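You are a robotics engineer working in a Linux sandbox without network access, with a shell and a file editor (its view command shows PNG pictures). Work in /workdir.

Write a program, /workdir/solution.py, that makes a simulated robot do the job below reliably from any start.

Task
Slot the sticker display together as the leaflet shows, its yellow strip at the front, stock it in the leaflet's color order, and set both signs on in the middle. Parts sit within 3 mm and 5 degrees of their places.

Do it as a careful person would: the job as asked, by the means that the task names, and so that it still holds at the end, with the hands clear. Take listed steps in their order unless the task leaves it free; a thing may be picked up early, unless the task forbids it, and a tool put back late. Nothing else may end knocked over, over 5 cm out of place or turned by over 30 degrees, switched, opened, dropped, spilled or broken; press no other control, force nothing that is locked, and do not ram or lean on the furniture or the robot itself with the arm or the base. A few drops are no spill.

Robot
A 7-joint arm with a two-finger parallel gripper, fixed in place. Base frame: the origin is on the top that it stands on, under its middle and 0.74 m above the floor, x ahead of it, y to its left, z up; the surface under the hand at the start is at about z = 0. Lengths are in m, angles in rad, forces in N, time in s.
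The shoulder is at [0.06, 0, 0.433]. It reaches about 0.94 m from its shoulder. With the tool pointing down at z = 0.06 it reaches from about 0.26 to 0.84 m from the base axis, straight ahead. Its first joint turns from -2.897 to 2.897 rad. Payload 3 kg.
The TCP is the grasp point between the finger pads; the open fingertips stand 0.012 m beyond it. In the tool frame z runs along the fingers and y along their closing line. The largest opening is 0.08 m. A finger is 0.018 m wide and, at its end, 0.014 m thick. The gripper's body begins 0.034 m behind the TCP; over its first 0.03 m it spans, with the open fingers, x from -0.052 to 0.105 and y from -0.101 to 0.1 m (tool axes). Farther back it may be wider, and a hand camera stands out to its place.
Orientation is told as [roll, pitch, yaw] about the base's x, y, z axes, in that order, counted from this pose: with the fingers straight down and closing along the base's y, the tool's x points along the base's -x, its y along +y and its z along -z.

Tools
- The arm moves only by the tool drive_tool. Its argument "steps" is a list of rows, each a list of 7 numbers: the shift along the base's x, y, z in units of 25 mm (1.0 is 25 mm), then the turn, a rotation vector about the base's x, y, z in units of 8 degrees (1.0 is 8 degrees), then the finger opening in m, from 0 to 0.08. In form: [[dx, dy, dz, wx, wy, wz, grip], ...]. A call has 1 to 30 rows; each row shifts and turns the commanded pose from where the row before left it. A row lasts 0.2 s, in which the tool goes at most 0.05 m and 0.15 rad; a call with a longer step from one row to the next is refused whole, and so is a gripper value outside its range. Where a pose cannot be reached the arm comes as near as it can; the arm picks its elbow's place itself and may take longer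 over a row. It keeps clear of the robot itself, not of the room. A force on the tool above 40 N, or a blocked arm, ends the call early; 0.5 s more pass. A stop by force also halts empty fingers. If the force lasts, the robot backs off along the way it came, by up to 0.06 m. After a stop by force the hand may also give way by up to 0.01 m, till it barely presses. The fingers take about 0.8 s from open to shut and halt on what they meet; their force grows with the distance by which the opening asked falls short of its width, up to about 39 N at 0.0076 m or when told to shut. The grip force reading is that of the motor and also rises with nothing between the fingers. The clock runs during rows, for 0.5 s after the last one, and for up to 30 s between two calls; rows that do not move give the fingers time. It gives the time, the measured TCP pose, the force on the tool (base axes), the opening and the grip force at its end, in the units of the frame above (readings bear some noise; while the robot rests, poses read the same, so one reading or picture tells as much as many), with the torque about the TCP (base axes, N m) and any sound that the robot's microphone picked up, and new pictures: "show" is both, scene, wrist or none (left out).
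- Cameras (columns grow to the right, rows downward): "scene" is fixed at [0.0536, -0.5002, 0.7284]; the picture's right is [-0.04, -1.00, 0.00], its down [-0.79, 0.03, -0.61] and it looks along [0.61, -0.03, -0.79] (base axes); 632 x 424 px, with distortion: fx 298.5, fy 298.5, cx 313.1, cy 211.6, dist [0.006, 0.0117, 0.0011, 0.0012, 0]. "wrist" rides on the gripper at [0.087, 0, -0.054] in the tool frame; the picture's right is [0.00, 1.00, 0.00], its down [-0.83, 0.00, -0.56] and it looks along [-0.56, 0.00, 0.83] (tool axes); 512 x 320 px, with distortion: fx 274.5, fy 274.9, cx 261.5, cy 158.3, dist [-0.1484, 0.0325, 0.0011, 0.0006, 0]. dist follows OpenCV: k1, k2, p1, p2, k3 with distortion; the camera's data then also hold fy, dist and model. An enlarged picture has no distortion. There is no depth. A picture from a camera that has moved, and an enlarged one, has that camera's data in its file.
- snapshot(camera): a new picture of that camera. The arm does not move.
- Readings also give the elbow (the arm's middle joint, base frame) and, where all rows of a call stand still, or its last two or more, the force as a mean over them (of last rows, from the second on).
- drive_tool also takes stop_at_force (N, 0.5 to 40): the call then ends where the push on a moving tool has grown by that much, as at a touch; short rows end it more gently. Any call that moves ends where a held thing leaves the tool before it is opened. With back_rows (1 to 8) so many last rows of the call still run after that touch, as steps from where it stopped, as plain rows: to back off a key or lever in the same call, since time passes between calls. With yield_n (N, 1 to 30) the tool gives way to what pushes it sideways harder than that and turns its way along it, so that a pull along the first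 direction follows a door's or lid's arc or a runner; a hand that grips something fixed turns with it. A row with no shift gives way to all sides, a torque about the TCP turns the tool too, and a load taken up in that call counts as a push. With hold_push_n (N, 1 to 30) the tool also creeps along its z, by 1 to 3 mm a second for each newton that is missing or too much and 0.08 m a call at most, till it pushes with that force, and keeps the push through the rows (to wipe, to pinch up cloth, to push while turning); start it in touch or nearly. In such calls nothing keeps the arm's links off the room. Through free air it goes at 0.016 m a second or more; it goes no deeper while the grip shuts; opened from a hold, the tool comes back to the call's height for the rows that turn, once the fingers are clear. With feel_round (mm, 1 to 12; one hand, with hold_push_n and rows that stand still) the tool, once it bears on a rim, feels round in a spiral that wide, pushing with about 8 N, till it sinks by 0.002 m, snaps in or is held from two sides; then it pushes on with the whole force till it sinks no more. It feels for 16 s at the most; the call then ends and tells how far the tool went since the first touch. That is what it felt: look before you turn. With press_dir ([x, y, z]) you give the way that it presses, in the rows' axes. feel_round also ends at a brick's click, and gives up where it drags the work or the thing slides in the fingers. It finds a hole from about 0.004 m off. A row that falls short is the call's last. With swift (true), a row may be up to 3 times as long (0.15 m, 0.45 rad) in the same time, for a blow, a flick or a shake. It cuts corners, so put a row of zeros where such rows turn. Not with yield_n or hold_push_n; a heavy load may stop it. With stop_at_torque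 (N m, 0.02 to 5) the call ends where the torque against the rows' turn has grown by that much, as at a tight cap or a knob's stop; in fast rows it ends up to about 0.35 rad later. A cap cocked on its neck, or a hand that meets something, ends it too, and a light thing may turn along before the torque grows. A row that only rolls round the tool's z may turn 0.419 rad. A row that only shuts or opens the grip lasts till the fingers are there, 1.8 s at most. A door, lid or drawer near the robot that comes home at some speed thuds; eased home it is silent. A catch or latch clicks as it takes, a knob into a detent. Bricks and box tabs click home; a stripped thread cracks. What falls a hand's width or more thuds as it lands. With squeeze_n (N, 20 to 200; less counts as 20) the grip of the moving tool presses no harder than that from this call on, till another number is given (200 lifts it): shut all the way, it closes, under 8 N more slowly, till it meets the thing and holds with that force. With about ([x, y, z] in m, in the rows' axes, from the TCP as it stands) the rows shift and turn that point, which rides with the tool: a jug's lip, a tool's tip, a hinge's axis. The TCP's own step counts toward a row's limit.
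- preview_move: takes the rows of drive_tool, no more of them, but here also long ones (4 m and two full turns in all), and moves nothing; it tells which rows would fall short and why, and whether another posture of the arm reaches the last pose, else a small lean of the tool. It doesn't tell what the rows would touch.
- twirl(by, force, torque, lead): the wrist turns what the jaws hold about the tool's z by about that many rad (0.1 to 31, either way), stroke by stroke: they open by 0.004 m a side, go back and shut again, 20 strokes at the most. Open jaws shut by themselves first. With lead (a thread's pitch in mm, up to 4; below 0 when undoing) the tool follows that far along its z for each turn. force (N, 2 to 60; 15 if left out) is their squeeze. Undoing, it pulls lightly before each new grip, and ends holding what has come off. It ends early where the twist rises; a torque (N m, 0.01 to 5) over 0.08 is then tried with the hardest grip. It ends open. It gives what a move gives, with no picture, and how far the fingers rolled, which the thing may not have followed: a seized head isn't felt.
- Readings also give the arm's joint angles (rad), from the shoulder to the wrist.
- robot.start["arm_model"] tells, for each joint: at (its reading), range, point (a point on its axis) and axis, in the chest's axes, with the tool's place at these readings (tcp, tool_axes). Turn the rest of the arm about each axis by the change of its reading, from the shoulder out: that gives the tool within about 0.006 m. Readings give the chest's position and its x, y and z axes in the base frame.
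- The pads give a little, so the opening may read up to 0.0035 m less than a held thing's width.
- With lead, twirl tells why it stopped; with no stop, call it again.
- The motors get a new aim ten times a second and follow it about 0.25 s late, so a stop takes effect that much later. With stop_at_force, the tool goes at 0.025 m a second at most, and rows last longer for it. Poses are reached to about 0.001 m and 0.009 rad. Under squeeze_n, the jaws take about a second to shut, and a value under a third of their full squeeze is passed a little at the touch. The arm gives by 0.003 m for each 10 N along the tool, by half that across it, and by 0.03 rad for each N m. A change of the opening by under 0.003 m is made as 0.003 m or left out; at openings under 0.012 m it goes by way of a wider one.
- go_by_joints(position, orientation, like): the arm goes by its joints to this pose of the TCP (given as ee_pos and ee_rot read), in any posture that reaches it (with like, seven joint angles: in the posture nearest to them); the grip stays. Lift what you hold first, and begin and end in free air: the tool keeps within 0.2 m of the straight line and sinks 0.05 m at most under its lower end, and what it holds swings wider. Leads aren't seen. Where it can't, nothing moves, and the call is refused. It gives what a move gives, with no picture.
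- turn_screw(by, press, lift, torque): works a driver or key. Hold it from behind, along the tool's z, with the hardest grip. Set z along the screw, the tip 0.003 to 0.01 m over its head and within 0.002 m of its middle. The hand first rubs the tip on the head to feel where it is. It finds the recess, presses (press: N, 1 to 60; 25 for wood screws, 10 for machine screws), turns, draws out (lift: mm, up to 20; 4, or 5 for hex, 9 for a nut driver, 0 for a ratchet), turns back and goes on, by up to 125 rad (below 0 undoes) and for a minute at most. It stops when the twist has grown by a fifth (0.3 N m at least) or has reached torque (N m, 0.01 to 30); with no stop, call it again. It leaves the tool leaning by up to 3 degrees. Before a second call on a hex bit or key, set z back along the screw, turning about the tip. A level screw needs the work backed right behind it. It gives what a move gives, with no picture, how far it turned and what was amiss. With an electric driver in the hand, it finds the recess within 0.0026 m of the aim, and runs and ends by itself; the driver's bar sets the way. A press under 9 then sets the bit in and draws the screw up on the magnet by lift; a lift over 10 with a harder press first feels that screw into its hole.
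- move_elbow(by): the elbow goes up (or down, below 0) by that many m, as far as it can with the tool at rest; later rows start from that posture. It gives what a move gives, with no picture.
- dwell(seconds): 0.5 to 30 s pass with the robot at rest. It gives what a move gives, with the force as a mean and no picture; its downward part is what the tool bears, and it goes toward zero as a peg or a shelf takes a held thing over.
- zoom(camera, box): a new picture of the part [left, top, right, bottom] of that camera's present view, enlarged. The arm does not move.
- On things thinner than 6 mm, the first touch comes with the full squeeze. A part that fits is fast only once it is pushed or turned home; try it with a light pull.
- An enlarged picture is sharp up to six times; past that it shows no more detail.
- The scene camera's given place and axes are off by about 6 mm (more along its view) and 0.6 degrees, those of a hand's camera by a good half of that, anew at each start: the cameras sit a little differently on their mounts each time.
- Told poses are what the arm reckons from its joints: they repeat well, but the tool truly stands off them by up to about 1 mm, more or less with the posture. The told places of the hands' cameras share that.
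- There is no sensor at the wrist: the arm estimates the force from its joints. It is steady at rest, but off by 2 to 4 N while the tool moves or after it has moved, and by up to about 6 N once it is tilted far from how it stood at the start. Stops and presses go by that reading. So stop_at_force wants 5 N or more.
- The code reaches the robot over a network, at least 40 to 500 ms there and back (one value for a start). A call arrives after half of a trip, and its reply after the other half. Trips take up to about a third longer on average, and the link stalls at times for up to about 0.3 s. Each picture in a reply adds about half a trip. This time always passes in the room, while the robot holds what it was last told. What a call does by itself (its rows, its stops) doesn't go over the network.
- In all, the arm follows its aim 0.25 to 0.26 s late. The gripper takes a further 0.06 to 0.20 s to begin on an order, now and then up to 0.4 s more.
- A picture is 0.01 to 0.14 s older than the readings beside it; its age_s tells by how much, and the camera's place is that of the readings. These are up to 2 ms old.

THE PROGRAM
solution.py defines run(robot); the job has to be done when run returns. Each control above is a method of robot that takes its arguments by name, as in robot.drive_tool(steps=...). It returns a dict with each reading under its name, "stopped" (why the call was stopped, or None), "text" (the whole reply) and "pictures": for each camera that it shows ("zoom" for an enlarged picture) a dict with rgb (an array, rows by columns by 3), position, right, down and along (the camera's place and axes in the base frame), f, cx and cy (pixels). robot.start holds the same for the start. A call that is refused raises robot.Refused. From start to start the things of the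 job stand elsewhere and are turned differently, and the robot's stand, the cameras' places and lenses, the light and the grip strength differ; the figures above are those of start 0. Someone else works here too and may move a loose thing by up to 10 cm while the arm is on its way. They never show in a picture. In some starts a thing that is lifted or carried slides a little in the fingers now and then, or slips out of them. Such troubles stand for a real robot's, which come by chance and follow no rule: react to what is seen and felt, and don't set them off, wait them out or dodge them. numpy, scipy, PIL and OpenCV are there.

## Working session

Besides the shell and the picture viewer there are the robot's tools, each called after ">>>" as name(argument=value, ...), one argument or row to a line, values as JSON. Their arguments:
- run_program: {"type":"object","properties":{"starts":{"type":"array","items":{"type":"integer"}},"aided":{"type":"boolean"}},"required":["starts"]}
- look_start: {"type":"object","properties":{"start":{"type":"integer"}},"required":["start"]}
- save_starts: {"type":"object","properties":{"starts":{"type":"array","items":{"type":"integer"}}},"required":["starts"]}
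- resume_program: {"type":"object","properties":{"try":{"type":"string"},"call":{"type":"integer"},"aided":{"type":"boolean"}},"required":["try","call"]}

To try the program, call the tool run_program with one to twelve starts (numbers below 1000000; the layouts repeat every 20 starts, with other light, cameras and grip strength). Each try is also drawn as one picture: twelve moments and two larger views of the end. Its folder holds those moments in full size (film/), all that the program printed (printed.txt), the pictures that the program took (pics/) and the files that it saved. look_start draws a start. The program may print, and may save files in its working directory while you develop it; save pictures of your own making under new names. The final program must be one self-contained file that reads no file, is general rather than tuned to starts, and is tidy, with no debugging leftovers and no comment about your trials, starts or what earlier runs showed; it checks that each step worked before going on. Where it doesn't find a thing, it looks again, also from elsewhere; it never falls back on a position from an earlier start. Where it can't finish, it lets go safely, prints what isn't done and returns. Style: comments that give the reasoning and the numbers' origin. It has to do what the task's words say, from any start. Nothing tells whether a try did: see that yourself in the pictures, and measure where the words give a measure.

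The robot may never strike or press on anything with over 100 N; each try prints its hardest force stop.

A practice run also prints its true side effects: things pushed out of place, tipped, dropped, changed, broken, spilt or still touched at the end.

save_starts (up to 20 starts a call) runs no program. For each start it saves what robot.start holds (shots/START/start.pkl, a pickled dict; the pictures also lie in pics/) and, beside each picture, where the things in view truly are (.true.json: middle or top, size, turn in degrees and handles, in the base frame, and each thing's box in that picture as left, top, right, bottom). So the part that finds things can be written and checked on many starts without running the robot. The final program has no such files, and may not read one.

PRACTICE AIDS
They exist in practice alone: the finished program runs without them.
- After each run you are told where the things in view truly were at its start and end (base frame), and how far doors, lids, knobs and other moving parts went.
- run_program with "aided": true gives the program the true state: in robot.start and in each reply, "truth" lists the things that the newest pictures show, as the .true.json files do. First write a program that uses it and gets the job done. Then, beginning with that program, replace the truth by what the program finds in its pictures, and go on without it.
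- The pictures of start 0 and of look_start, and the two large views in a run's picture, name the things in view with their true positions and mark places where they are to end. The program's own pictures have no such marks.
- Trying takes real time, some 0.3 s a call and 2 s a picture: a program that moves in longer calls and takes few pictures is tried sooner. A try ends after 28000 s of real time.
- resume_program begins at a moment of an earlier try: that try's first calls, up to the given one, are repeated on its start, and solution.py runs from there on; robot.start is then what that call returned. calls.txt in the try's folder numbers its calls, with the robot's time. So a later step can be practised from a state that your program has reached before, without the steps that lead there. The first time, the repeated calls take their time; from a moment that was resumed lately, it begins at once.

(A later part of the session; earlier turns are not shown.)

```bash
cd /workdir && cat src/40_arm.py src/45_parts.py
```

```text
# ----------------------------------------------------------------------------
# The arm
# ----------------------------------------------------------------------------

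DOWN = np.diag([-1.0, 1.0, -1.0])     # the tool's axes where ee_rot reads zero
ROW_SHIFT, ROW_TURN = 0.025, 8 * DEG  # the units of a row of drive_tool
TIP = 0.012                           # the fingertips stand this far beyond the TCP
OPEN = 0.08


class Trouble(Exception):
    """A step did not work; the message says what was seen or felt."""


def hand_blocks(gap):
    """The hand as blocks (low and high corner, tool frame), measured in side views of it."""
    inner = gap / 2 / MM
    finger = [((-9, inner, -6), (9, inner + 14.5, 12)),         # pad and tip
              ((-10, inner + 6, -11), (10, inner + 18.5, -6)),  # the slant above it
              ((-10, inner + 8, -16), (10, inner + 22.5, -11)),
              ((-11, inner + 8, -34), (11, inner + 26.5, -16))]
    blocks = finger + [((x0, -y1, z0), (x1, -y0, z1)) for (x0, y0, z0), (x1, y1, z1) in finger]
    blocks += [((-24, -102, -60), (24, 102, -34)),              # body
               ((-33, -104, -130), (33, 104, -60)),
               ((-53, -45, -93), (-26, 45, -55)),               # housing behind it
               ((69, -14, -91), (106, 14, -54)),                # camera
               ((30, -7, -106), (80, 7, -70)),                  # its stalk
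               ((-60, -60, -280), (60, 60, -105))]              # wrist
    return np.array(blocks, float) * MM


@functools.cache
def fingers_shape(gap):
    """The fingers (gap in mm) and the body as the hand camera sees them: they hide things, and the
    rim of each black pad is a landmark on the tool."""
    shape = Shape("white", 1000.0)
    for low, high in hand_blocks(gap * MM)[:9] / MM:
        shape.solid(corners_of(low - [1, 0.4, 0], high + [0, 0.4, 0]))
    shape.edge_step = 0.2
    for out in (EY, -EY):
        corner = 9 * EX + (gap / 2 + 9.4) * out + 9.4 * EZ
        shape.edge(corner - EZ, corner - 14 * EZ, EX, EX, bright=out)
        shape.edge(corner - out, corner - 9 * out, EX, EX, bright=EZ)
    return shape


def tilt_and_yaw(T):
    """Splits a tool pose into a lean from the vertical (rotation vector) and a turn about it."""
    axis = np.cross(-EZ, T[:3, 2])
    lean = unit(axis) * lean_of(T)
    upright = Rotation.from_rotvec(-lean).as_matrix() @ T[:3, :3] @ DOWN
    return lean, heading(upright[:, 0])


def lean_of(T):
    return np.arccos(np.clip(-T[2, 2], -1, 1))


def tool_pose(position, lean=(0, 0, 0), yaw=0.0):
    return frame(position, Rotation.from_rotvec(lean).as_matrix() @ turn(EZ, yaw)[:3, :3] @ DOWN)


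class Kinematics:
    """The chain that robot.start describes. It only sorts out poses that the arm can't take."""

    def __init__(self, start):
        model, chest = start["arm_model"], np.array(start["chest position"])
        self.at = np.array(model["at"])
        self.low, self.high = np.array(model["range"]).T
        self.middle = (self.low + self.high) / 2
        self.points = np.array(model["point"]) + chest
        self.axes = unit(model["axis"])
        self.tool = frame(model["tcp"] + chest, Rotation.from_matrix(np.transpose(model["tool_axes"])).as_matrix())
        self.shoulder = self.points[1]
        wrist = apply(inverse(self.tool), self.points[5])
        self.wrist_back, self.wrist_aside = -wrist[2], np.linalg.norm(wrist[:2])
        folded = self.at + (np.arange(7) == 3) * (self.high[3] - 0.1 - self.at[3])
        self.nearest = np.linalg.norm(self.forward(folded[None])[1][0, 5] - self.shoulder)

    def forward(self, joints):
        """Tool poses, and each joint's point and axis, for rows of joint angles."""
        R, t = np.tile(np.eye(3), (len(joints), 1, 1)), np.zeros((len(joints), 3))
        points, axes = [], []
        for i, (point, axis) in enumerate(zip(self.points, self.axes)):
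            points.append(R @ point + t)
            axes.append(R @ axis)
            R = R @ Rotation.from_rotvec(np.outer(joints[:, i] - self.at[i], axis)).as_matrix()
            t = points[-1] - R @ point
        tools = np.tile(np.eye(4), (len(joints), 1, 1))
        tools[:, :3, :3], tools[:, :3, 3] = R @ self.tool[:3, :3], R @ self.tool[:3, 3] + t
        return tools, np.stack(points, 1), np.stack(axes, 1)

    def wrist_turn(self, T):
        """The last joint's angle for this pose, roughly; it has no wrap inside its range."""
        angle = heading(T[:3, 3] - self.shoulder) - tilt_and_yaw(T)[1]
        return self.middle[6] + (angle - self.middle[6] + np.pi) % (2 * np.pi) - np.pi

    def solve(self, poses, spare=0.06):
        """Joint angles with the elbow up, and whether each pose is reached, spare rad off the stops."""
        poses = np.array(poses)
        joints = np.array([[heading(T[:3, 3] - self.shoulder), 0.5, 0, 1.9, 0, 0.7, self.wrist_turn(T)]
                           for T in poses])
        low, high = self.low + spare, self.high - spare
        low[3] = 0.5    # the arm is straight at 0.47: beyond that the elbow would snap through
        for k in range(40):
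            tools, points, axes = self.forward(joints)
            spin = Rotation.from_matrix(poses[:, :3, :3] @ tools[:, :3, :3].transpose(0, 2, 1)).as_rotvec()
            error = np.c_[poses[:, :3, 3] - tools[:, :3, 3], 0.2 * spin]
            reached = np.linalg.norm(error, axis=1) < 0.001
            if reached.all():
                break
            J = np.concatenate([np.cross(axes, tools[:, None, :3, 3] - points), 0.2 * axes], 2)
            ease = np.where((joints <= low) | (joints >= high), 0.2, 1.0) * [1, 1, 0.3, 1, 0.6, 1, 1]
            J = J * ease[:, :, None]
            damped = J.transpose(0, 2, 1) @ J + (2e-3 if k < 8 else 5e-5) * np.eye(6)
            step = ease * (J @ np.linalg.solve(damped, error[:, :, None]))[:, :, 0]
            step *= np.minimum(1, 0.4 / np.maximum(abs(step).max(1, keepdims=True), 1e-9))
            joints = np.clip(joints + step, low, high)
        return joints, reached

    def eased(self, T):
        """Near its own base the arm can't fold enough for an upright hand: this leans it outward as far as needed."""
        out = unit((T[:3, 3] - self.shoulder) * [1, 1, 0])
        for lean in np.arange(0, 45, 1.5) * DEG:
            axes = turn(np.cross(EZ, out), lean)[:3, :3] @ T[:3, :3]
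            wrist = T[:3, 3] - self.wrist_back * axes[:, 2] - self.wrist_aside * unit(out - (out @ axes[:, 2]) * axes[:, 2])
            if np.linalg.norm(wrist - self.shoulder) > self.nearest:
                break
        return frame(T[:3, 3], axes)

    def swing(self, A, B, step=0.03):
        """Poses on the way from A to B, turning the way that keeps the last joint in its range."""
        ends = [np.r_[T[:3, 3], tilt_and_yaw(T)[0], self.wrist_turn(T)] for T in (A, B)]
        change = ends[1] - ends[0]
        count = 1 + int(max(np.linalg.norm(change[:3]), 0.25 * np.linalg.norm(change[3:])) / step)
        return [tool_pose(e[:3], e[3:6], heading(e[:3] - self.shoulder) - e[6])
                for e in np.linspace(*ends, count + 1)[1:]]


class Arm:
    """Moves in the base frame, on top of drive_tool's relative rows."""

    def __init__(self, robot):
        self.robot = robot
        self.chain = Kinematics(robot.start)
        self.grip = OPEN
        self.offset = np.zeros(3)     # from the readings to where the pictures put the hand
        self.read(robot.start)

    def read(self, reading):
        self.reading = reading
        self.told = frame(reading["ee_pos"], Rotation.from_euler("xyz", reading["ee_rot"]).as_matrix() @ DOWN)
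        self.pose = shift(*self.offset) @ self.told

    @property
    def gap(self):
        return self.reading["finger_gap"]

    @property
    def force(self):
        return np.array(self.reading.get("mean force", self.reading["contact_force"]))

    def rows(self, path, pace, spin):
        """Even rows along a path of poses. A corner gets a row's end; a gentle bend needn't."""
        rows, last = [], self.pose
        for T, following in itertools.zip_longest(path, path[1:]):
            move = T[:3, 3] - last[:3, 3]
            rotation = Rotation.from_matrix(T[:3, :3] @ last[:3, :3].T).as_rotvec()
            need = max(np.linalg.norm(move) / pace, np.linalg.norm(rotation) / spin)
            if following is not None and (need < 0.02 or need < 0.5 and unit(move) @ unit(following[:3, 3] - T[:3, 3]) > 0.95):
                continue
            count = 1 + int(need)
            rows += [[*(move / count / ROW_SHIFT), *(rotation / count / ROW_TURN), self.grip]] * count
            last = T
        return [[float(x) for x in row] for row in rows]

    def follow(self, path, pace=0.045, spin=0.14, **options):
        """Goes through these poses at so many m and rad a row. Returns why it stopped, or None."""
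        rows = self.rows(path, pace, spin)
        for first in range(0, len(rows), 30):
            self.read(self.robot.drive_tool(steps=rows[first:first + 30], **options))
            if self.reading["stopped"]:
                return self.reading["stopped"]
        return None

    def rest(self, rows=1, **options):
        self.read(self.robot.drive_tool(steps=[[0.0] * 6 + [self.grip]] * rows, **options))

    def set_grip(self, opening, **options):
        self.grip = float(np.clip(opening, 0, OPEN))
        self.rest(**options)
# ----------------------------------------------------------------------------
# The parts: where each goes, how it may be gripped, and the way in
# ----------------------------------------------------------------------------

class Grasp(collections.namedtuple("Grasp", "tool width cost roll", defaults=[0.0])):
    """The tool's pose in the part's frame, once the fingers are shut. With a roll (rad, about the tool's x)
    the hand comes down leaning to one side, and the pads tip the part over by that much as they close."""

    def over(self, pose):
        return pose @ self.tool @ turn(EX, self.roll)

    @property
    def gap(self):
        """Wide enough to clear the part. Under 12 mm the fingers would swing wider on their way."""
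        return max(self.width + 0.006, 0.0122)

    @property
    def entry_gap(self):
        return self.gap + 2.5 * TIP * abs(np.tan(self.roll))


def grasps_at(spot, closing, width, angles=(0,), ahead=0, cost=0.0, inward=-EZ):
    """Grasps from above (or along inward), swung by these angles (degrees) about the closing line, with
    the camera on either side. The TCP lies at the spot (mm), or so far from it toward the camera."""
    grasps = []
    for angle, y in itertools.product(angles, (closing, -closing)):
        z = apply(turn(closing, angle * DEG), inward)
        x = np.cross(y, z)
        grasps.append(Grasp(frame((spot + ahead * x) * MM, np.transpose([x, y, z])), width * MM, cost))
    return grasps


def box_grasps():
    """Across each pair of faces and from all round, so that a box that lies can be fetched and stood up.
    With the TCP 4.5 mm under its top, the fingertips just clear the rail behind a pocket. Over its broad
    face the TCP stays 1.5 mm outside, or leaning fingertips would reach the table."""
    grasps, half = [], np.array([23, 8.5, 32])
    for closing, outward, inset in itertools.product(np.eye(3), itertools.product((-1, 0, 1), repeat=3), (4.5, 1)):
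        outward = np.array(outward)
        spot = 32 * EZ + outward * (half - [inset, -1.5, inset])
        if outward.any() and not outward @ closing and (inset > 1 or not outward[1]) and (outward[1] or not closing[2]):
            grasps += grasps_at(spot, closing, 2 * half @ closing, range(-45, 46, 15), inward=-unit(outward),
                                cost=0.5 * (inset == 1) + 0.1 * (abs(outward).sum() > 1) + 0.3 * closing[2])
    return grasps


def stance(shape, turned):
    """The shape so turned, with its middle above the origin and its underside at zero."""
    corners = apply(turned, shape.corners)
    return shift(*-corners.mean(0)[:2], -corners[:, 2].min()) @ turned


class Part(Thing):
    """A piece of the kit.

    place: where it ends, in the display's frame (mm). way: the points (mm from that place) through which
    it comes down, keeping off what is beside it for as long as it can. tight: the directions in which it
    has little play there. turns: the ways round that it may sit (degrees). holder: what it first stands in.
    """

    def __init__(self, name, shape, grasps, place=None, way=(), tight=(EY, EX), turns=(0, 180), holder=None):
        super().__init__(name, shape)
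        self.grasps, self.tight, self.turns, self.holder = grasps, tight, turns, holder
        self.place, self.way = place, way
        self.stances = [stance(shape, turned) for turned in
                        (np.eye(4), turn(EX, np.pi / 2), turn(EY, np.pi / 2), turn(EX, np.pi))]
        self.carrier = None     # the rail that a sign sits on
        self.flip = None        # turns it on its head, if only its print tells that
        self.in_doubt = False   # whether that print has yet to be seen
        self.placed = False
        self.last_seen = None   # where it was when it was lost from sight


def along_top(shape, height, width, offsets, angles=(0,), ahead=0):
    """Grasps across a part's top edge, the fingertips as deep as with the upright TCP at this height."""
    grasps = []
    for x, angle in itertools.product(offsets, angles):
        dip = 12 * np.cos(angle * DEG) + 9 * abs(np.sin(angle * DEG)) - 12
        grasps += grasps_at(x * EX + (height + dip) * EZ, EY, width, [angle], ahead, abs(x) / 50)
    return [grasp for grasp in grasps
            if distance_to_blocks(apply(inverse(grasp.tool), shape.skin), hand_blocks(grasp.width)[8:]) > 0.003]


def frame_parts():
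    """The steps, sides, rails and back panel, in the leaflet's order."""
    parts = []
    for tier, name in enumerate(("low step", "high step")):
        height, way = RISE * (tier + 1), [(0, 3 * tier, RISE + 4), (0, 3 * tier, PEG_HEIGHT + 4), (0, 0, PEG_HEIGHT + 3)]
        shape = step_shape(height)
        grasps = along_top(shape, height - 3, 23.7, (0, -15, 15, -30, 30, -45, 45), range(-40, 41, 10))
        # Between the robot's slab and the leaflet, a step may leave the hand no room unless that leans aside.
        grasps += [grasp._replace(roll=roll * DEG, cost=grasp.cost + 1 + abs(roll) / 10) for roll in (-20, -12, 12, 20)
                   for grasp in along_top(shape, height - 3, 23.7, (0, -20, 20, -40, 40), range(-30, 31, 15))]
        parts.append(Part(name, shape, grasps, (0, PEG_Y[tier], 0), way))
    # Gripped in the tall half, as low as the hand's body allows over the top.
    shape, grasps = side_shape(), grasps_at(22 * EX + 76 * EZ, EY, 6)
    for name, side in (("left side", -1), ("right side", 1)):
        way = [(3 * side, 0, SLOT_DEPTH + 2 * RISE + 4), (3 * side, 0, SLOT_DEPTH + 4), (0, 0, SLOT_DEPTH + 3)]
        parts.append(Part(name, shape, grasps, (side * SIDE_X, 0, -SLOT_DEPTH), way, (EX, 2.5 * EY), (90,), holder_shape(70)))
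    # The fingertips stay over a rail's holder (10 mm high). Off the middle, the camera sees its near end.
    for tier, name in enumerate(("front rail", "middle rail", "rear rail", "back panel")):
        height, grip = (46, 42) if tier == 3 else (22, 24)
        shape = rail_shape(height)
        grasps = along_top(shape, grip, 5, (0, -20, 20, -40, 40), range(-30, 31, 10), ahead=12)
        parts.append(Part(name, shape, grasps, (0, RAIL_Y[tier], min(tier, 2) * RISE), [(0, 0, height + 4)],
                          holder=holder_shape(118)))
    return parts


def signs():
    # The small sign is gripped by its ends: across it, the hand's body would meet the back panel.
    swings = range(-40, 41, 20)
    grasps = (grasps_at(31 * EZ, EX, 36, swings) + grasps_at(35 * EZ, EX, 36, swings, cost=0.3)
              + grasps_at(35 * EZ, EY, 3, swings, cost=0.3))
    small = Part("small sign", sign_shape("red", 10, 36, 31, (22.5, 10, 10)), grasps, (0, RAIL_Y[0], 22 - 10), [(0, 0, 13)], (EY,))
    shape = sign_shape("amber", 16, 130, 81, (53, 94, 30))
    header = Part("header sign", shape, along_top(shape, 76, 3, (0, -20, 20), range(-30, 31, 10)),
                  (0, RAIL_Y[3], 94 - 16), [(0, 2, 38), (0, 2, 20), (0, 0, 19)], (EY,))
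    return small, header


def boxes():
    grasps = box_grasps()
    stock = {colour: Part(colour + " box", box_shape(colour), grasps) for colour in BOX_COLOURS}
    for box in stock.values():
        box.flip = shift(z=box.shape.size[2]) @ turn(EY, np.pi)
    return stock


def assign(box, row, column):
    """Gives a box its place. Rows count from the front and columns from the left; a row is stocked from the right."""
    # A sign's foot reaches 1.6 mm into the middle of the front pocket and of the back one, so those rows
    # stand off it. The outer boxes leave the middle one a little more room.
    box.place = ((column - 1) * (BOX_PITCH + 0.4), (RAIL_Y[row] + RAIL_Y[row + 1]) / 2 + 0.6 * (1 - row), row * RISE)
    # It passes its neighbour's top at 64 mm, the side and the rail behind it at 46, the rail before it at 22.
    x, y = -2.5 * (column > 0), -1.5 + 0.6 * (row == 2)
    box.way = [(-2.5, y, 68), (-2.5, y, 52), (x, y, 49), (x, y, 30), (x, 0, 28), (x, 0, 4), (0, 0, 3)]
    return box
```

```bash
cd /workdir && cat src/50_bench.py
```

```text
# ----------------------------------------------------------------------------
# The bench: what is known to be where, and moving and looking without touching it
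# ----------------------------------------------------------------------------

WHOLE = (0, 0, 512, 320)          # the hand camera's whole picture,
PAST_FINGERS = (64, 0, 448, 240)  # and the part that the fingers leave free
# A find's merit is its colours' agreement plus the share of its edges found, so 2 at best.
SURE, GOOD, LIKELY, POOR = 1.3, 1.1, 0.9, 0.65
# The median colours of the mat, the base and the leaflet, in the palette's terms.
USUAL = {"mat": (63, 80, 103), "wood": (170, 134, 90), "white": (147, 147, 140)}


def within(centre, radius, floor):
    """That floor, cut down to a disc."""
    return lambda points: np.where(np.linalg.norm((points - centre)[..., :2], axis=-1) < radius, floor(points), np.nan)


class BareMat:
    """A map of where the mat has been seen bare. The signs' stands are known by this alone."""
    CELL = 0.005

    def __init__(self, mat):
        self.mat = mat
        self.corner = mat.shape.corners[0, :2] + self.CELL / 2
        self.votes = np.zeros(np.round(mat.shape.size[:2] / self.CELL).astype(int))

    def points(self, cells):
        return apply(self.mat.pose, np.c_[self.corner + self.CELL * cells, np.zeros(len(cells))])

    def cells(self, points):
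        cells = np.round((apply(inverse(self.mat.pose), points)[..., :2] - self.corner) / self.CELL).astype(int)
        return tuple(np.moveaxis(np.clip(cells, 0, np.array(self.votes.shape) - 1), -1, 0))

    def add(self, view, things):
        cells = np.argwhere(np.isfinite(self.votes))
        pixels = view.project(self.points(cells))
        shown = view.shows(pixels, 2)
        x, y = pixels[shown].astype(int).T
        hidden = np.any([np.isfinite(view.shadow(thing)[y // 2, x // 2]) for thing in things + [view.hand]], axis=0)
        self.votes[tuple(cells[shown].T)] += (2 * view.likeness("mat")[y, x] - 1) * ~hidden

    def free_poses(self, shape, resting, things, appeal):
        """For every 30 degrees, three poses in this stance on bare mat: by their room and the appeal of their spots."""
        free = self.votes > 0
        free[[0, -1]] = free[:, [0, -1]] = False
        for thing in things:
            free[self.cells(apply(thing.pose, thing.shape.skin))] = False
        distance = distance_transform_edt(free) * self.CELL
        spots = self.points(2 * np.argwhere(free[::2, ::2]))
        body = np.r_[shape.corners, shape.corners[0] + shape.size * scatter(30, 3)]
        poses = []
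        for yaw in range(0, 360, 30):
            turned = turn(EZ, yaw * DEG) @ resting
            room = distance[self.cells(spots[:, None] + apply(turned, body))].min(1)
            merit = np.where(room > 0.009, np.minimum(room, 0.04) + appeal(spots), -np.inf)
            for _ in range(3):
                if np.isfinite(merit.max(initial=-np.inf)):
                    spot = spots[merit.argmax()]
                    poses.append(frame(spot) @ turned)
                    merit[np.linalg.norm(spots - spot, axis=1) < 0.08] = -np.inf
        return poses


class Bench:
    def __init__(self, robot):
        self.robot, self.arm = robot, Arm(robot)
        self.camera = Camera()
        self.mount = inverse(self.arm.pose) @ View(robot.start["pictures"]["wrist"], self.camera).told
        self.sightings = []       # pairs of the tool's and the camera's told poses
        self.base, self.leaflet = Thing("base", base_shape()), Thing("leaflet", leaflet_shape())
        self.mat, self.table = Thing("mat", mat_shape()), Thing("table", table_shape())
        self.pedestal = Thing("pedestal", pedestal_shape(), np.eye(4))
        self.parts, self.holders = [], []
        self.bare = BareMat(self.mat)
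        self.held, self.held_gap, self.taken_from = None, 0.0, None
        self.grasp = None         # the tool's pose in the held part's frame
        self.ceiling = 0.305      # the hand travels above all that may stand unseen: at first, a leaning A3 sheet

    def things(self, *but):
        return [t for t in [self.pedestal, self.base, self.leaflet] + self.holders + self.parts
                if t.pose is not None and t not in but]

    def backdrop(self, *but):
        return self.things(*but) + [self.table] * (self.table.pose is not None)

    @property
    def level(self):
        """The mat's top."""
        return self.base.pose[2, 3] - BASE_HEIGHT * MM

    @property
    def facing(self):
        """The heading of the display's x, in degrees; a look from its front goes 90 more."""
        return heading(self.base.pose[:3, 0]) / DEG

    def on_mat(self, points, margin=0.0):
        return (abs(apply(inverse(self.mat.pose), points)[..., :2]) < self.mat.shape.size[:2] / 2 + margin).all(-1)

    # ---- clearances

    def underside(self, tool, gap):
        """The lowest points of the hand's blocks."""
        corners = apply(tool, [corners_of(*block) for block in hand_blocks(gap)])
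        return corners[np.arange(len(corners)), corners[..., 2].argmin(1)]

    def clearance(self, tool, gap, things, load=None):
        """How far the hand is from these things and from the table.
        A load is a shape and its pose; it is checked, too."""
        lowest = self.underside(tool, gap)
        floor = 0.0 if self.mat.pose is None else self.level - MAT_HEIGHT * MM * ~self.on_mat(lowest, 0.01)
        room = (lowest[:, 2] - floor).min()
        bodies = [(tool, hand_blocks(gap))] + ([(load[1], load[0].corners[None, [0, -1]])] if load else [])
        for thing, (pose, blocks) in itertools.product(things, bodies):
            relative = inverse(pose) @ thing.pose
            near = distance_to_blocks(apply(relative, [thing.shape.middle]), blocks)
            if near - np.linalg.norm(thing.shape.size) / 2 < min(room, 0.03):
                room = min(room, distance_to_blocks(apply(relative, thing.shape.skin), blocks))
        return room

    def load_at(self, tool):
        return self.held and (self.held.shape, tool @ inverse(self.grasp))

    def aloft(self, tool, extra=0.0):
        """This pose, raised if need be till the hand and its load are above the ceiling."""
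        for _ in range(2):
            points = [self.underside(tool, OPEN)] + ([apply(self.load_at(tool)[1], self.held.shape.corners)] if self.held else [])
            tool = self.arm.chain.eased(shift(z=max(0, self.ceiling + extra - np.concatenate(points)[:, 2].min())) @ tool)
        return tool

    def column(self, tool, height):
        """Poses on the way straight up from this one."""
        return [self.arm.chain.eased(shift(z=z) @ tool) for z in np.linspace(0, height, 2 + int(height / 0.02))[1:]]

    # ---- moving

    def route(self, goal):
        """A path through free air: up, across and down, as low as there is room for. None if there is none."""
        arm, things = self.arm, self.things(self.held)
        gap = max(arm.gap, arm.grip)
        for extra, detour in itertools.product((0, 0.04, 0.09, 0.2), (False, True)):
            up, over = self.aloft(arm.pose, extra), self.aloft(goal, extra)
            across = arm.chain.swing(up, over, 0.02)
            if detour:      # by way of an easy pose: upright, at middle reach
                middle = across[len(across) // 2]
                via = tool_pose(0.55 * unit(middle[:3, 3] * [1, 1, 0]) + middle[2, 3] * EZ, yaw=tilt_and_yaw(middle)[1])
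                across = arm.chain.swing(up, via, 0.02) + arm.chain.swing(via, over, 0.02)
            across = [self.aloft(T) for T in across]
            if (all(self.clearance(T, gap, things, self.load_at(T)) > 0.015 for T in across if apart(T, goal)[0] > 0.03)
                    and arm.chain.solve([up] + across + [goal], 0.03)[1].all()):
                rise, fall = (self.column(end, top[2, 3] - end[2, 3]) for end, top in ((arm.pose, up), (goal, over)))
                return rise + across + fall[::-1] + [goal]
        return None

    def move(self, path, **options):
        """Follows a path that should be free."""
        stopped = self.arm.follow(path, **options)
        self.check_hold()
        distance, angle = apart(self.arm.pose, path[-1])
        if distance > 0.004 or angle > 0.04:
            raise Trouble(f"the arm fell {distance / MM:.0f} mm and {angle / DEG:.0f} degrees short ({stopped})")

    def travel(self, goal):
        path = self.route(goal)
        if path is None:
            raise Trouble("there is no free way to where the hand should go")
        self.move(path)

    def check_hold(self):
        if self.held:
            self.held.pose = self.arm.pose @ inverse(self.grasp)
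            if self.arm.gap < 0.5 * self.held_gap:
                self.lose(self.held)
                raise Trouble("it slipped out of the fingers")

    def lose(self, part):
        part.last_seen, part.pose, part.placed = part.middle * [1, 1, 0] + 0.03 * EZ, None, False
        if part is self.held:
            self.held = None

    # ---- looking

    def snap(self, box=WHOLE):
        picture = self.robot.zoom(camera="wrist", box=list(box))["pictures"]["zoom"]
        view = View(picture, self.camera, Thing("hand", fingers_shape(round(self.arm.gap / MM * 2) / 2)))
        self.sightings.append((self.arm.told, view.told))
        # The hand settles by up to 0.5 mm after a move's last reading; the camera's place is newer.
        view.hand.pose = self.arm.pose = view.told @ inverse(self.mount)
        self.check_hold()
        return view

    def look_at(self, point, azimuth, elevation, distance, box=PAST_FINGERS):
        """A view of a point, from as near the given direction (degrees) as the arm can manage; or None."""
        # The box's middle lies this far off the optical axis (row 158, 275 px a radian).
        dip = ((box[1] + box[3]) / 2 - 158) / 275
        options = sorted(itertools.product(range(-150, 181, 30), (elevation, 56, 75, 88), (0, 0.08)),
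                         key=lambda o: abs(o[0]) + 2 * abs(o[1] - elevation) + 300 * o[2])
        tools = []
        for swerve, steep, farther in options:
            eye = frame(point) @ turn(EZ, (azimuth + swerve + 90) * DEG) @ turn(EX, (90 + steep) * DEG)
            tools.append(eye @ shift(z=-distance - farther) @ turn(EX, dip) @ inverse(self.mount))
        for tool, reached in zip(tools, self.arm.chain.solve(tools, 0.15)[1]):
            path = reached and np.allclose(tool, self.aloft(tool)) and self.route(tool)
            if path:
                self.arm.follow(path)
                return self.snap(box)
        return None

    def find_base(self):
        """Looks where the scene camera sees the mat, then all over the arm's reach."""
        scene = View(self.robot.zoom(camera="scene", box=[0, 0, 632, 424])["pictures"]["zoom"], Camera())
        blue = scene.on_level(np.argwhere(scene.bluest())[:, ::-1], 0.0)
        blue = blue[(abs(np.linalg.norm(blue, axis=1) - 0.6) < 0.35) & (blue[:, 0] > 0.15)]
        spots = [np.median(blue, axis=0)] if len(blue) > 200 else []
        spots += [apply(turn(EZ, angle * DEG), 0.55 * EX) for angle in (0, -30, 30, -60, 60)]
        for spot in spots:
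            view = self.look_at(spot, heading(spot) / DEG, 75, 0.5, WHOLE)
            if view and view.bluest().mean() > 0.05:
                self.camera.gain = np.median(view.rgb[view.bluest()], axis=0) / USUAL["mat"]
                # The table and the floor are wooden, too, so the search keeps to the mat.
                sides = ConvexHull(view.on_level(np.argwhere(view.bluest())[:, ::-1], 0.0)[:, :2]).equations
                merit, pose = search(self.base, [view], [], [stance(self.base.shape, np.eye(4))], lambda points: np.where(
                    (points[..., :2] @ sides[:, :2].T + sides[:, 2] < 0).all(-1), 0.008, np.nan), 0.008)
                if merit > SURE:
                    self.base.pose = frame(pose[:3, 3]) @ turn(EZ, heading(pose[:3, 0]))
                    return view
        raise Trouble("the base was not found")

    def balance(self, views):
        """The three large things serve as a colour chart, but for channels that the camera cuts off."""
        chart = (self.mat, self.base, self.leaflet)
        shown = np.array([np.median(np.concatenate([
            view.rgb[::2, ::2][np.isfinite(view.shadow(thing)) & (view.likeness(thing.shape.colour)[::2, ::2] > 0.5)]
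            for view in views]), axis=0) for thing in chart])
        self.camera.gain = np.average(shown / [USUAL[thing.shape.colour] for thing in chart], 0, shown < 245)

    def calibrate(self, views):
        """The base stands still, so views of it from several sides tell how the camera sits on the hand."""
        # The camera's told place is the tool's plus the mount, which turns with the hand, plus up to 1 mm that doesn't.
        tools, eyes = np.transpose(self.sightings, (1, 0, 2, 3))
        system = np.r_[np.c_[np.concatenate(tools[:, :3, :3]), np.tile(np.eye(3), (len(tools), 1))], 0.3 * np.eye(6)[3:]]
        mount, self.arm.offset = np.linalg.lstsq(system, np.r_[(eyes - tools)[:, :3, 3].ravel(), 0, 0, 0], None)[0].reshape(2, 3)
        self.mount = frame(mount, Rotation.from_matrix((inverse(tools) @ eyes)[:, :3, :3]).mean().as_matrix())
        for view in views:
            view.hand.pose = view.told @ inverse(self.mount)
        loose = [0.004] * 3 + [0.007] * 3       # twice what the robot's maker gives
        spread = [0.01, 0.01, 0.01, 0, 0, 0.03]
        fit([self.base], views, self.things(self.base), self.base.pose, spread, (12, 9, 6, 4, 3), loose)
        share, _ = fit([self.base], views, self.things(self.base), self.base.pose, spread, (14, 9, 5, 3, 2, 2), loose, True)
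        if share < 0.6:
            raise Trouble("the views of the base do not agree")

    def around(self, x, y, z=0.0):
        return apply(self.base.pose, (x, y, z))

    def sweep(self, turned=0):
        """Views that take in the mat and a margin round it: from the front, and toward both ends."""
        views = []
        for x, azimuth, elevation in ((-0.2, 60, 78), (-0.12, 90, 65), (0.16, 90, 72), (0.27, 0, 62), (0.3, 130, 80)):
            views.append(self.look_at(self.around(x, 0.03), self.facing + azimuth + turned, elevation, 0.44))
        return [view for view in views if view]

    def survey(self):
        views = [self.find_base()] + self.sweep()
        self.calibrate(views)
        for azimuth in (90, 0, 180, 270):
            views += filter(None, [self.look_at(self.around(0, 0.1), self.facing + azimuth, 56, 0.5, WHOLE)])
            for thing, leaning, lean, slack in ((self.mat, 0, 0, 0.003), (self.leaflet, -30, 0.05, 0.007)):
                if thing.pose is None:
                    merit, pose = search(thing, views, self.things(), [stance(thing.shape, turn(EX, leaning * DEG))],
                                         within(self.base.middle, 0.6, lambda points: self.level - slack / 2), slack, lean)
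                    thing.pose = pose if merit > LIKELY else None
            if self.mat.pose is not None and self.leaflet.pose is not None:
                break
        else:
            raise Trouble("the mat or the leaflet was not found")
        self.mat.pose = self.table.pose = frame([*self.mat.pose[:2, 3], self.level]) @ turn(EZ, heading(self.mat.pose[:3, 0]))
        self.balance(views)
        self.ceiling = 0.135      # the tallest part stands 0.111 m high
        close = [self.look_at(self.base.middle, self.facing + azimuth, elevation, 0.28, WHOLE)
                 for azimuth, elevation in ((90, 50), (0, 80), (-90, 70))]
        views += filter(None, close)
        self.calibrate(views)
        return views

    def read_leaflet(self):
        """The colours in the leaflet's view from above: rows from the front, columns from the left."""
        cells = np.array([[PLAN_MIDDLE + PLAN_SCALE * np.array([(column - 1) * BOX_PITCH + dx, 0, (row - 1) * 24.5 + dz])
                           for dx in (-12, -4, 4, 12) for dz in (-2, 2)] for row in range(3) for column in range(3)]) * MM
        azimuth = heading(self.leaflet.pose[:3, 1]) / DEG
        votes = np.zeros((9, 9))
        for swerve, elevation in ((0, 65), (-40, 75), (40, 56), (0, 85)):
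            view = self.look_at(apply(self.leaflet.pose, PLAN_MIDDLE * MM), azimuth + swerve, elevation, 0.33, (160, 60, 352, 180))
            if view:
                sheet = Thing("leaflet", self.leaflet.shape, self.leaflet.pose)
                fit([sheet], [view], self.things(self.leaflet), sheet.pose, [0.003] * 3 + [0.005] * 3, (8, 5, 3, 2))
                points = apply(sheet.pose, cells.reshape(-1, 3))
                pixels = view.project(points)
                seen = view.shows(pixels, 1)
                for thing in self.things(self.leaflet):
                    seen &= np.isinf(thing.hit(view.pose[:3, 3], view.rays(pixels)))
                x, y = np.round(pixels * seen[:, None]).astype(int).T
                votes += np.transpose([(view.likeness(c)[y, x] * seen).reshape(9, -1).mean(1) for c in BOX_COLOURS])
                cell, colour = linear_sum_assignment(-votes)
                # One cell may be hidden: it takes the colour that is left.
                if (votes[cell, colour] > 0.4).sum() >= 8:
                    return np.array(BOX_COLOURS)[colour].reshape(3, 3)
        raise Trouble("the leaflet's colour order could not be read")

    def floor(self, points):
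        """The height of what a loose part rests on here: the table, the mat or the base."""
        on_base = (abs(apply(inverse(self.base.pose), points)[..., :2]) < self.base.shape.size[:2] / 2).all(-1)
        height = self.level + MM * (BASE_HEIGHT * on_base - MAT_HEIGHT * ~self.on_mat(points))
        return np.where(self.on_mat(points, 0.2), height, np.nan)

    def tell_ends(self, part, views):
        """Turns a box's pose end for end if its white ring says so. Half the ring's area counts as proof."""
        if part.flip is not None:
            poses, others = np.array([part.pose, part.pose @ part.flip]), self.backdrop(part)
            votes = sum(Evidence(view, part.shape, others).weigh(poses, 600)[0] for view in views)
            if np.ptp(votes) > 270 * MM ** 2:
                part.pose, part.in_doubt = poses[votes.argmax()], False

    def seek(self, part, views, least=LIKELY, stances=None):
        """Searches these views for a loose part, and keeps its pose if the find has that much merit."""
        floor = self.floor if part.last_seen is None else within(part.last_seen, 0.25, self.floor)
        others = self.backdrop(part)
        merit, pose = search(part, views, others, stances or part.stances, floor)
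        if merit > least:
            part.pose, part.last_seen, part.in_doubt = pose, None, part.flip is not None
            if not part.carrier:    # a sign's stand raises it; all else rests on the floor, which pins its depth
                part.pose = shift(z=floor(part.middle) - apply(pose, part.shape.corners)[:, 2].min()) @ pose
                fit([part], views, others, frame(part.middle), [0.004, 0.004, 0, 0, 0, 0.03], (5, 3, 2, 2))
            self.tell_ends(part, views)
        return merit > least

    def find_parts(self, views):
        """Sure finds come first, and the larger of two look-alikes before the smaller, lest one take the other's place."""
        parts = sorted(self.parts, key=lambda part: -len(part.shape.specks) * part.shape.speck_area)
        for turned in (0, 60):
            views = views if not turned else self.sweep(turned)
            for sure, part in itertools.product((True, False), parts):
                if part.pose is None:
                    self.seek(part, views, *((SURE, part.stances[:1]) if sure else ()))
            for view in views:
                self.bare.add(view, self.things())
            if all(part.pose is not None for part in parts):
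                break
        self.holders = [Thing("holder", part.holder, frame([*part.pose[:2, 3], self.level]) @ turn(EZ, heading(part.pose[:3, 0])))
                        for part in parts if part.holder and part.pose is not None and part.pose[2, 2] > 0.9]
```

```bash
cd /workdir && cat src/60_job.py
```

```text
# ----------------------------------------------------------------------------
# The job
# ----------------------------------------------------------------------------

SQUEEZE = 20        # N, the least that the gripper offers: the boxes are thin card
TOUCH = 6           # N; the force reading wanders by up to 4 while the arm moves
MOST_LEAN = 50 * DEG
PICK_ROOM = 0.0015  # the least clearance of the hand among loose things,
PUT_ROOM = 0.0005   # and at the display, where the part in the fingers guides it
SEATED = 0.004      # half the shortest way in (a slot's 8 mm): a part that touches lower than this is home
TIME_ALLOWED = 1800 # s, three times what the job takes

Plan = collections.namedtuple("Plan", "price grasp opening goal")


class Job(Bench):
    def __init__(self, robot):
        super().__init__(robot)
        self.structure, self.stock, (small, header) = frame_parts(), boxes(), signs()
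        small.carrier, header.carrier = self.structure[4], self.structure[7]
        self.sequence = self.structure + [small, *self.stock.values(), header]
        self.parts = list(self.sequence)

    # ---- keeping track

    def refit(self, part, view):
        """Brings a resting part's pose up to date, if the view bears that out. Returns the merit."""
        before = part.pose
        merit = refine(part, [view], self.backdrop(part), inverse(part.pose) @ frame(part.middle),
                       [0.002, 0.002, 0.0005, 0.004, 0.004, 0.03], [0.008, 0.008, 0.001, 0.01, 0.01, 0.12])
        part.pose = part.pose if merit > GOOD else before
        return merit

    def track(self, part, view, exactly=True):
        """Checks a resting part against a view. Returns whether it is there, or None if the view can't tell."""
        if not view.shows(view.project(apply(part.pose, part.shape.corners))).any():
            return None
        match, seen = agreement(part, [view], self.backdrop(part))
        if seen < 0.4:
            return None
        if match > 0.4 and not exactly or self.refit(part, view) > GOOD:
            return True
        return None if match > 0 else False

    def strayed(self, part, view):
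        """Whether the view shows a patch of the part's colour that nothing accounts for, near its old place."""
        patch = Evidence(view, part.shape, self.backdrop()).votes[0] > 0.5
        pixels = np.argwhere(cv2.erode(patch.astype(np.uint8), np.ones((5, 5), np.uint8))[::2, ::2])[:, ::-1] * 2
        return np.isfinite(within(part.middle, 0.13, self.floor)(view.on_level(pixels, self.level + 0.02))).sum() > 100

    def notice(self, view):
        """Checks the loose parts against a view: someone may have moved one, out of sight or into it."""
        for part in self.parts:
            if part.pose is None or part.placed or part is self.held:
                continue
            distance = np.linalg.norm((part.middle - self.arm.pose[:3, 3])[:2])
            there = self.track(part, view, distance < 0.13)
            if there is False:
                self.lose(part)
            elif there is None and distance < 0.25 and self.strayed(part, view):
                self.seek(part, [view], SURE, part.stances[:1])
        for part in self.parts:
            if part.pose is None:
                self.seek(part, [view], SURE)
        self.bare.add(view, self.things())

    def find(self, part):
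        """Looks round where the part was last seen, then all over the mat."""
        views = []
        for azimuth in (0, 120, 240) if part.last_seen is not None else ():
            views += filter(None, [self.look_at(part.last_seen, heading(part.last_seen) / DEG + azimuth, 75, 0.38)])
            if self.seek(part, views, SURE if azimuth < 240 else LIKELY):
                return
        part.last_seen = None
        for turned in (0, 60):
            if self.seek(part, self.sweep(turned)):
                return
        raise Trouble(f"the {part.name} was not found")

    def face(self, box):
        """Looks at a box's print, from either side if need be, to tell which end is its top."""
        for side in (1, -1):
            view = box.in_doubt and self.look_at(box.middle, heading(side * box.pose[:3, 1]) / DEG, 56, 0.26)
            if view:
                self.refit(box, view)
                self.tell_ends(box, [view])
        box.in_doubt = False

    def sight_display(self, view):
        """Refits the base together with what is on it, as the arm's reckoning differs from pose to pose.
        Returns False if it had to be searched for."""
        group = [self.base] + [part for part in self.parts if part.placed]
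        seats = [inverse(self.base.pose) @ thing.pose for thing in group]

        def fits(view):
            spread = [0.0015, 0.0015, 0.0005, 0.0005, 0.0005, 0.005]
            return fit(group, [view], self.backdrop(*group), self.base.pose, spread, (5, 3, 2, 2))[0] > 0.5

        if fits(view):
            return True
        for azimuth in (90, 30, 150):
            view = self.look_at(self.base.middle, self.facing + azimuth, 70, 0.4)
            if view and fits(view):
                return False
            merit, pose = search(self.base, [view] if view else [], self.backdrop(*group), [stance(self.base.shape, np.eye(4))],
                                 within(self.base.middle, 0.25, lambda points: self.level))
            if merit > LIKELY:
                for thing, seat in zip(group, seats):
                    thing.pose = frame([*pose[:2, 3], self.base.pose[2, 3]]) @ turn(EZ, heading(pose[:3, 0])) @ seat
                if fits(view):
                    return False
        raise Trouble("the display is not where it was")

    def sight_held(self, view):
        """Finds how the part sits in the fingers: it can slide and swivel between the pads, but little else."""
        part = self.held
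        merit = refine(part, [view], self.backdrop(part), self.grasp,
                       [0.001, 0.0002, 0.0005, 0.003, 0.008, 0.003], [0.005, 0.0002, 0.005, 0.003, 0.08, 0.003],
                       [shift(z=-drop * MM) @ part.pose for drop in (5, 10, 15)]
                       + [self.arm.pose @ turn(EY, swivel * DEG) @ inverse(self.grasp) for swivel in (-5, 5)])
        self.grasp = inverse(part.pose) @ self.arm.pose
        return merit

    def inspect(self, part, views):
        """Whether the views bear out that the part is in its place; the task allows 3 mm and 5 degrees."""
        before = part.pose
        if refine(part, views, self.backdrop(part), frame(part.shape.middle),
                  [0.001, 0.0007, 0.0005, 0.005, 0.005, 0.01], [0.005, 0.002, 0.005, 0.05, 0.05, 0.03]) < GOOD:
            part.pose = before
            return False
        self.tell_ends(part, views)
        distance, angle = self.misplacement(part)
        return distance < 0.0024 and angle < 4 * DEG

    def confirm(self, part):
        """Checks a part that has just been let go. A view from above may mislead, so a doubt gets more views."""
        place, views = self.nearest_place(part), []
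        seat = inverse(self.base.pose) @ shift(z=place[2, 3] - part.pose[2, 3]) @ part.pose
        for azimuth in (None, 50, 130):
            view = self.snap() if azimuth is None else self.look_at(part.middle, self.facing + azimuth, 56, 0.26)
            if view and self.sight_display(view):
                views.append(view)
                part.pose = self.base.pose @ seat
                if self.inspect(part, views):
                    return True
        if not views or agreement(part, views, self.backdrop(part))[0] < 0.3:
            self.lose(part)
        return False

    def places(self, part):
        """The poses in which the part is in its place."""
        place = self.base.pose @ shift(*np.array(part.place) * MM)
        if part.carrier:    # a rail has some play in its notches
            place = place @ shift(y=apply(inverse(place), apply(part.carrier.pose, part.carrier.shape.size[2] * EZ))[1])
        return [place @ turn(EZ, angle * DEG) for angle in part.turns]

    def nearest_place(self, part):
        return min(self.places(part), key=lambda place: apart(place, part.pose)[1])

    def misplacement(self, part):
        middle = frame(part.shape.middle)
        return apart(self.nearest_place(part) @ middle, part.pose @ middle)

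    # ---- choosing a grasp

    def room(self, tool, gap, things):
        """The hand's clearance at this pose and on its way straight down to it."""
        room = self.clearance(tool, gap, things)
        for above in self.column(tool, 0.1) if room >= PUT_ROOM else ():
            room = min(room, self.clearance(above, gap, things))
        return room

    def reaches(self, tools):
        """The first 15 mm up must go without a change of lean: the part is still in its holder."""
        chain = self.arm.chain
        poses = [T for tool in tools for T in (tool, shift(z=0.015) @ tool, chain.eased(shift(z=0.12) @ tool))]
        return chain.solve(poses)[1].reshape(-1, 3).all(1) if tools else []

    def best_plan(self, part, pose, goals, things, suits=lambda goal: True):
        """The cheapest grasp that serves both with the part at this pose and at one of the goals; or None.
        Leaning, tight room and a long turn of the wrist all cost."""
        chain = self.arm.chain
        grasps = [Grasp(self.grasp, self.held_gap + 0.001, 0)] if part is self.held else part.grasps
        grasps = [grasp for grasp in grasps if lean_of(grasp.over(pose)) < MOST_LEAN]
        grasps = list(itertools.compress(grasps, self.reaches([grasp.over(pose) for grasp in grasps])))

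        def price_of(tool, turned_from):
            wrist = chain.wrist_turn(tool)
            return lean_of(tool) + 0.05 * abs(wrist - chain.wrist_turn(turned_from)) + 0.02 * (wrist - chain.middle[6]) ** 2

        @functools.cache
        def pick_room(i):
            return self.room(grasps[i].over(pose), grasps[i].entry_gap, things)

        pairs = [(grasp.cost + price + price_of(goal @ grasp.tool, pose @ grasp.tool), i, j)
                 for i, grasp in enumerate(grasps) for price in [price_of(grasp.over(pose), self.arm.pose)]
                 for j, goal in enumerate(goals) if lean_of(goal @ grasp.tool) < MOST_LEAN]
        best, suited = None, {}
        for price, i, j in sorted(pairs):
            if best and price >= best.price:
                break
            grasp, tool = grasps[i], goals[j] @ grasps[i].tool
            if pick_room(i) < PICK_ROOM or suited.get(j) is False:
                continue
            put_room = self.room(tool, grasp.gap, things)
            price += max(0, 1 - pick_room(i) / 0.008) + max(0, 0.5 - put_room / 0.008)
            if put_room >= PUT_ROOM and (not best or price < best.price) and self.reaches([tool])[0]:
                suited[j] = suited.get(j) or bool(suits(goals[j]))
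                # Room to spare goes into a wider opening.
                opening = min(OPEN, grasp.entry_gap + np.clip(pick_room(i) - 0.002, 0, 0.012))
                best = Plan(price, grasp, opening, goals[j]) if suited[j] else best
        return best

    def parking_plan(self, part, things, avoid=None):
        """A way to set the part down on the mat: upright if that can be done, or else lying.
        The spot must take it away from what it is to avoid, or a step nearer to its place."""
        def appeal(spots):      # easy reach, room for the hand's length beside the display, and out of the way
            cost = np.maximum(0, abs(np.linalg.norm(spots, axis=1) - 0.56) - 0.1)
            for thing, weight in ((self.base, 1), (avoid, 2.5)):
                cost += weight * np.maximum(0, 0.21 - np.linalg.norm(spots - thing.middle, axis=1)) if thing else 0
            return -0.2 * cost

        def leads_on(goal):
            if avoid:
                return np.linalg.norm((goal - avoid.pose)[:2, 3]) > 0.09
            return part is self.held or next(trials, 0) and self.best_plan(part, goal, onward, things)

        on_side = stance(part.shape, frame(axes=part.pose[:3, :3])) if abs(part.pose[2, 2]) < 0.9 else part.stances[2]
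        upright, lying = (self.bare.free_poses(part.shape, resting, self.things(part), appeal)
                          for resting in (part.stances[0], on_side))
        for goals, onward in ((upright, self.places(part)), (lying if part.pose[2, 2] < 0.9 else [], upright)):
            trials = itertools.repeat(1, 3000 // len(part.grasps))      # looking ahead takes 3 ms a grasp
            plan = goals and self.best_plan(part, part.pose, goals, things, leads_on)
            if plan:
                return plan
        return None

    def plan(self, part, avoid=None):
        """Returns what to move next and how, so as to get the part to its place (or only away from what it is
        to avoid), and whether that is its last move. It may need a new grip, or a neighbour moved first."""
        everything = self.things(part)
        fixed = [thing for thing in everything if thing not in self.parts or thing.placed or thing is avoid]
        for things in (everything, fixed):
            direct = None if avoid else self.best_plan(part, part.pose, self.places(part), things)
            plan = direct or self.parking_plan(part, things, avoid)
            if plan and things is everything:
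                return part, plan, direct is not None
            if plan:
                rooms = {thing: min(self.room(plan.grasp.over(part.pose), plan.grasp.entry_gap, [thing]),
                                    self.room(plan.goal @ plan.grasp.tool, plan.grasp.gap, [thing]))
                         for thing in everything if thing not in fixed}
                for neighbour in sorted(rooms, key=rooms.get):
                    way_out = rooms[neighbour] < PICK_ROOM and self.parking_plan(neighbour, self.things(neighbour), part)
                    if way_out:
                        return neighbour, way_out, False
        raise Trouble(f"there is no way to grip the {part.name}")

    # ---- taking and putting

    def approach(self, wanted):
        """Looks from above the grasp till the plan stands. Returns it."""
        for attempt in range(7):
            for part in self.parts:
                # What has gone from sight may now stand in the hand's way.
                if part.pose is None and (part is wanted or part.last_seen is not None):
                    self.find(part)
            self.face(wanted)
            part, plan, last = self.plan(wanted)
            over = self.aloft(plan.grasp.over(part.pose))
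            distance, angle = apart(self.arm.pose, over)
            self.arm.grip = plan.opening
            if attempt and distance < 0.03 and angle < 0.3:
                return part, plan, last
            self.travel(over)
            self.notice(self.snap())
        raise Trouble(f"the {wanted.name} does not keep still")

    def take(self, part, plan):
        """Comes down till the fingertips are just over the part, looks once more, grips it and lifts it."""
        arm, near = self.arm, shift(z=0.02) @ plan.grasp.over(part.pose)
        self.move(self.column(near, arm.pose[2, 3] - near[2, 3])[::-1] + [near], pace=0.03)
        merit = self.refit(part, self.snap())
        tool = plan.grasp.over(part.pose)
        distance, angle = apart(near, shift(z=0.02) @ tool)
        if merit < POOR:
            self.lose(part)
        if merit < POOR or distance > 0.004 or angle > 4 * DEG:
            raise Trouble("it is not where it was seen")
        self.move([shift(z=0.015) @ tool, tool], pace=0.005, stop_at_force=2 * TOUCH)
        arm.set_grip(0.0, squeeze_n=SQUEEZE)
        if not max(plan.grasp.width - 0.0045, 0.0006) < arm.gap < plan.grasp.width + 0.002:
            raise Trouble(f"the fingers closed to {arm.gap / MM:.0f} mm")
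        # The pads centre the part and square it; the rest of the hand's error stays in the grasp.
        self.grasp = plan.grasp.tool @ twist(untwist(inverse(tool) @ arm.pose) * [1, 0, 1, 0, 1, 0])
        self.held, self.held_gap, self.taken_from = part, arm.gap, part.pose
        self.move(self.column(arm.pose, 0.02), pace=0.008)
        # What stands by itself is better put back than carried with half the pads off it.
        if not (part.holder or part.carrier):
            self.sight_held(self.snap())
            if apart(self.grasp, plan.grasp.tool)[0] > 0.007:
                self.set_down(self.taken_from, plan.grasp.gap)
                raise Trouble("it slid in the fingers")

    def hover(self, pose):
        """Holds the part at this pose, and looks at it and at what is below."""
        arm, over = self.arm, pose @ self.grasp
        if np.linalg.norm((arm.pose - over)[:2, 3]) < 0.01 and apart(arm.pose, over)[1] < 0.2:
            self.move([shift(z=max(0, over[2, 3] - arm.pose[2, 3])) @ arm.pose, over], pace=0.01)
        else:
            self.travel(over)
        view = self.snap()
        if self.sight_held(view) < POOR:
            raise Trouble("it is not seen in the fingers")
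        return view

    def lower(self, goal, way, beyond=0.003):
        """Brings the held part down through the way's points till it touches. Returns how far it is above the goal."""
        tool = goal @ self.grasp
        self.arm.follow([shift(*point) @ tool for point in [*way, -beyond * EZ]], pace=0.005, stop_at_force=TOUCH)
        self.check_hold()
        return self.arm.pose[2, 3] - tool[2, 3]

    def insert(self, part, goal):
        """The tightest fits leave 0.4 mm a side, and the arm's aim has steps of 1 mm. So a part that lands
        on a rim is lifted off it and tried a little to one side; after a round of that, it is looked at anew."""
        seat = inverse(self.base.pose) @ goal
        for _ in range(3):
            view = self.hover(self.base.pose @ shift(*np.array(part.way[0]) * MM + 0.012 * EZ) @ seat)
            if not self.sight_display(view):
                continue
            goal, axes = self.nearest_place(part), self.base.pose[:3, :3]
            height = self.lower(goal, np.array(part.way) * MM @ axes.T)
            for size, direction, sign in [(0, EZ, 0), *itertools.product((0.6, 1.2), part.tight, (1, -1))]:
                if height < SEATED:
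                    break
                here, aside = self.arm.pose[:3, 3] - (goal @ self.grasp)[:3, 3], size * sign * MM * axes @ direction
                height = self.lower(shift(*aside) @ goal, [here - aside + 0.002 * EZ, (height + 0.002) * EZ])
            if height < SEATED:
                return
        raise Trouble(f"the {part.name} does not go in")

    def set_down(self, goal, gap):
        """Lowers the held part to a pose on the floor. It settles there, however it sat in the fingers."""
        part = self.held
        self.lower(goal, [], 0.015)
        self.let_go(gap)
        part.pose = goal

    def let_go(self, gap):
        self.held = None
        self.arm.set_grip(gap)
        self.move(self.column(self.arm.pose, 0.06), pace=0.015)

    def advance(self, wanted):
        """One carry toward getting this part into its place."""
        part, plan, last = self.approach(wanted)
        self.take(part, plan)
        if last:
            self.insert(part, plan.goal)
            self.let_go(plan.grasp.gap)
            part.placed = self.confirm(part)
        else:
            self.notice(self.hover(shift(z=0.06) @ plan.goal))
            self.set_down(plan.goal, plan.grasp.gap)

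    def recover(self):
        """After a step that failed: leaves the hand empty and in free air."""
        arm = self.arm
        if not self.held:
            arm.set_grip(max(arm.grip, arm.gap + 0.008, 0.0122))
        arm.follow(self.column(arm.pose, self.aloft(arm.pose)[2, 3] - arm.pose[2, 3]), pace=0.015)
        self.check_hold()
        if self.held:
            plan = self.parking_plan(self.held, self.things(self.held))
            goal = plan.goal if plan else self.taken_from
            self.travel(shift(z=0.03) @ goal @ self.grasp)
            self.set_down(goal, max(self.held_gap + 0.01, 0.0122))

    def see_to(self, part):
        """Tries till the part is in its place, or five tries have gone wrong."""
        reason, setbacks = "it does not sit right", 0
        for _ in range(10):
            if part.placed or setbacks == 5:
                break
            if self.arm.reading["time_s"] > TIME_ALLOWED:
                reason = "the time is up"
                break
            try:
                if self.held:
                    self.recover()
                self.advance(part)
            except Trouble as trouble:
                reason, setbacks = str(trouble), setbacks + 1
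                with contextlib.suppress(Trouble):
                    self.recover()
        if not part.placed:
            print(f"The {part.name} is given up for now: {reason}.")

    def review(self):
        """Looks the whole display over from two sides. A part in doubt gets views of its own."""
        views = [self.look_at(self.around(0, 0, 0.05), self.facing + azimuth, 56, 0.3) for azimuth in (55, 125)]
        views = [view for view in views if view and self.sight_display(view)]
        for part in self.parts:
            if part.placed and views and agreement(part, views, self.backdrop(part))[1] > 0.4:
                part.placed = self.inspect(part, views) or self.confirm(part)

    def prepare(self):
        """Finds everything, and lists the parts in the order of the leaflet's steps."""
        views = self.survey()
        self.find_parts(views)
        order = self.read_leaflet()
        self.sequence[9:-1] = [assign(self.stock[order[row, column]], row, column) for row in range(3) for column in (2, 1, 0)]

    def assemble(self):
        for part in self.sequence:
            self.see_to(part)
            if part in self.structure and not part.placed:      # all that follows rests on it
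                return
        self.review()
        for part in self.sequence[len(self.structure):]:        # the frame itself is pinned by now
            self.see_to(part)

    def withdraw(self):
        with contextlib.suppress(Trouble):
            self.recover()
            self.travel(self.aloft(self.arm.pose, 0.1))


def run(robot):
    job = Job(robot)
    try:
        job.prepare()
        job.assemble()
    except Trouble as trouble:
        print(f"Stopped: {trouble}.")
    job.withdraw()
    left = [part.name for part in job.sequence if not part.placed]
    print("Not in place: " + ", ".join(left) + "." if left else "The display is built, stocked and signed.")
```

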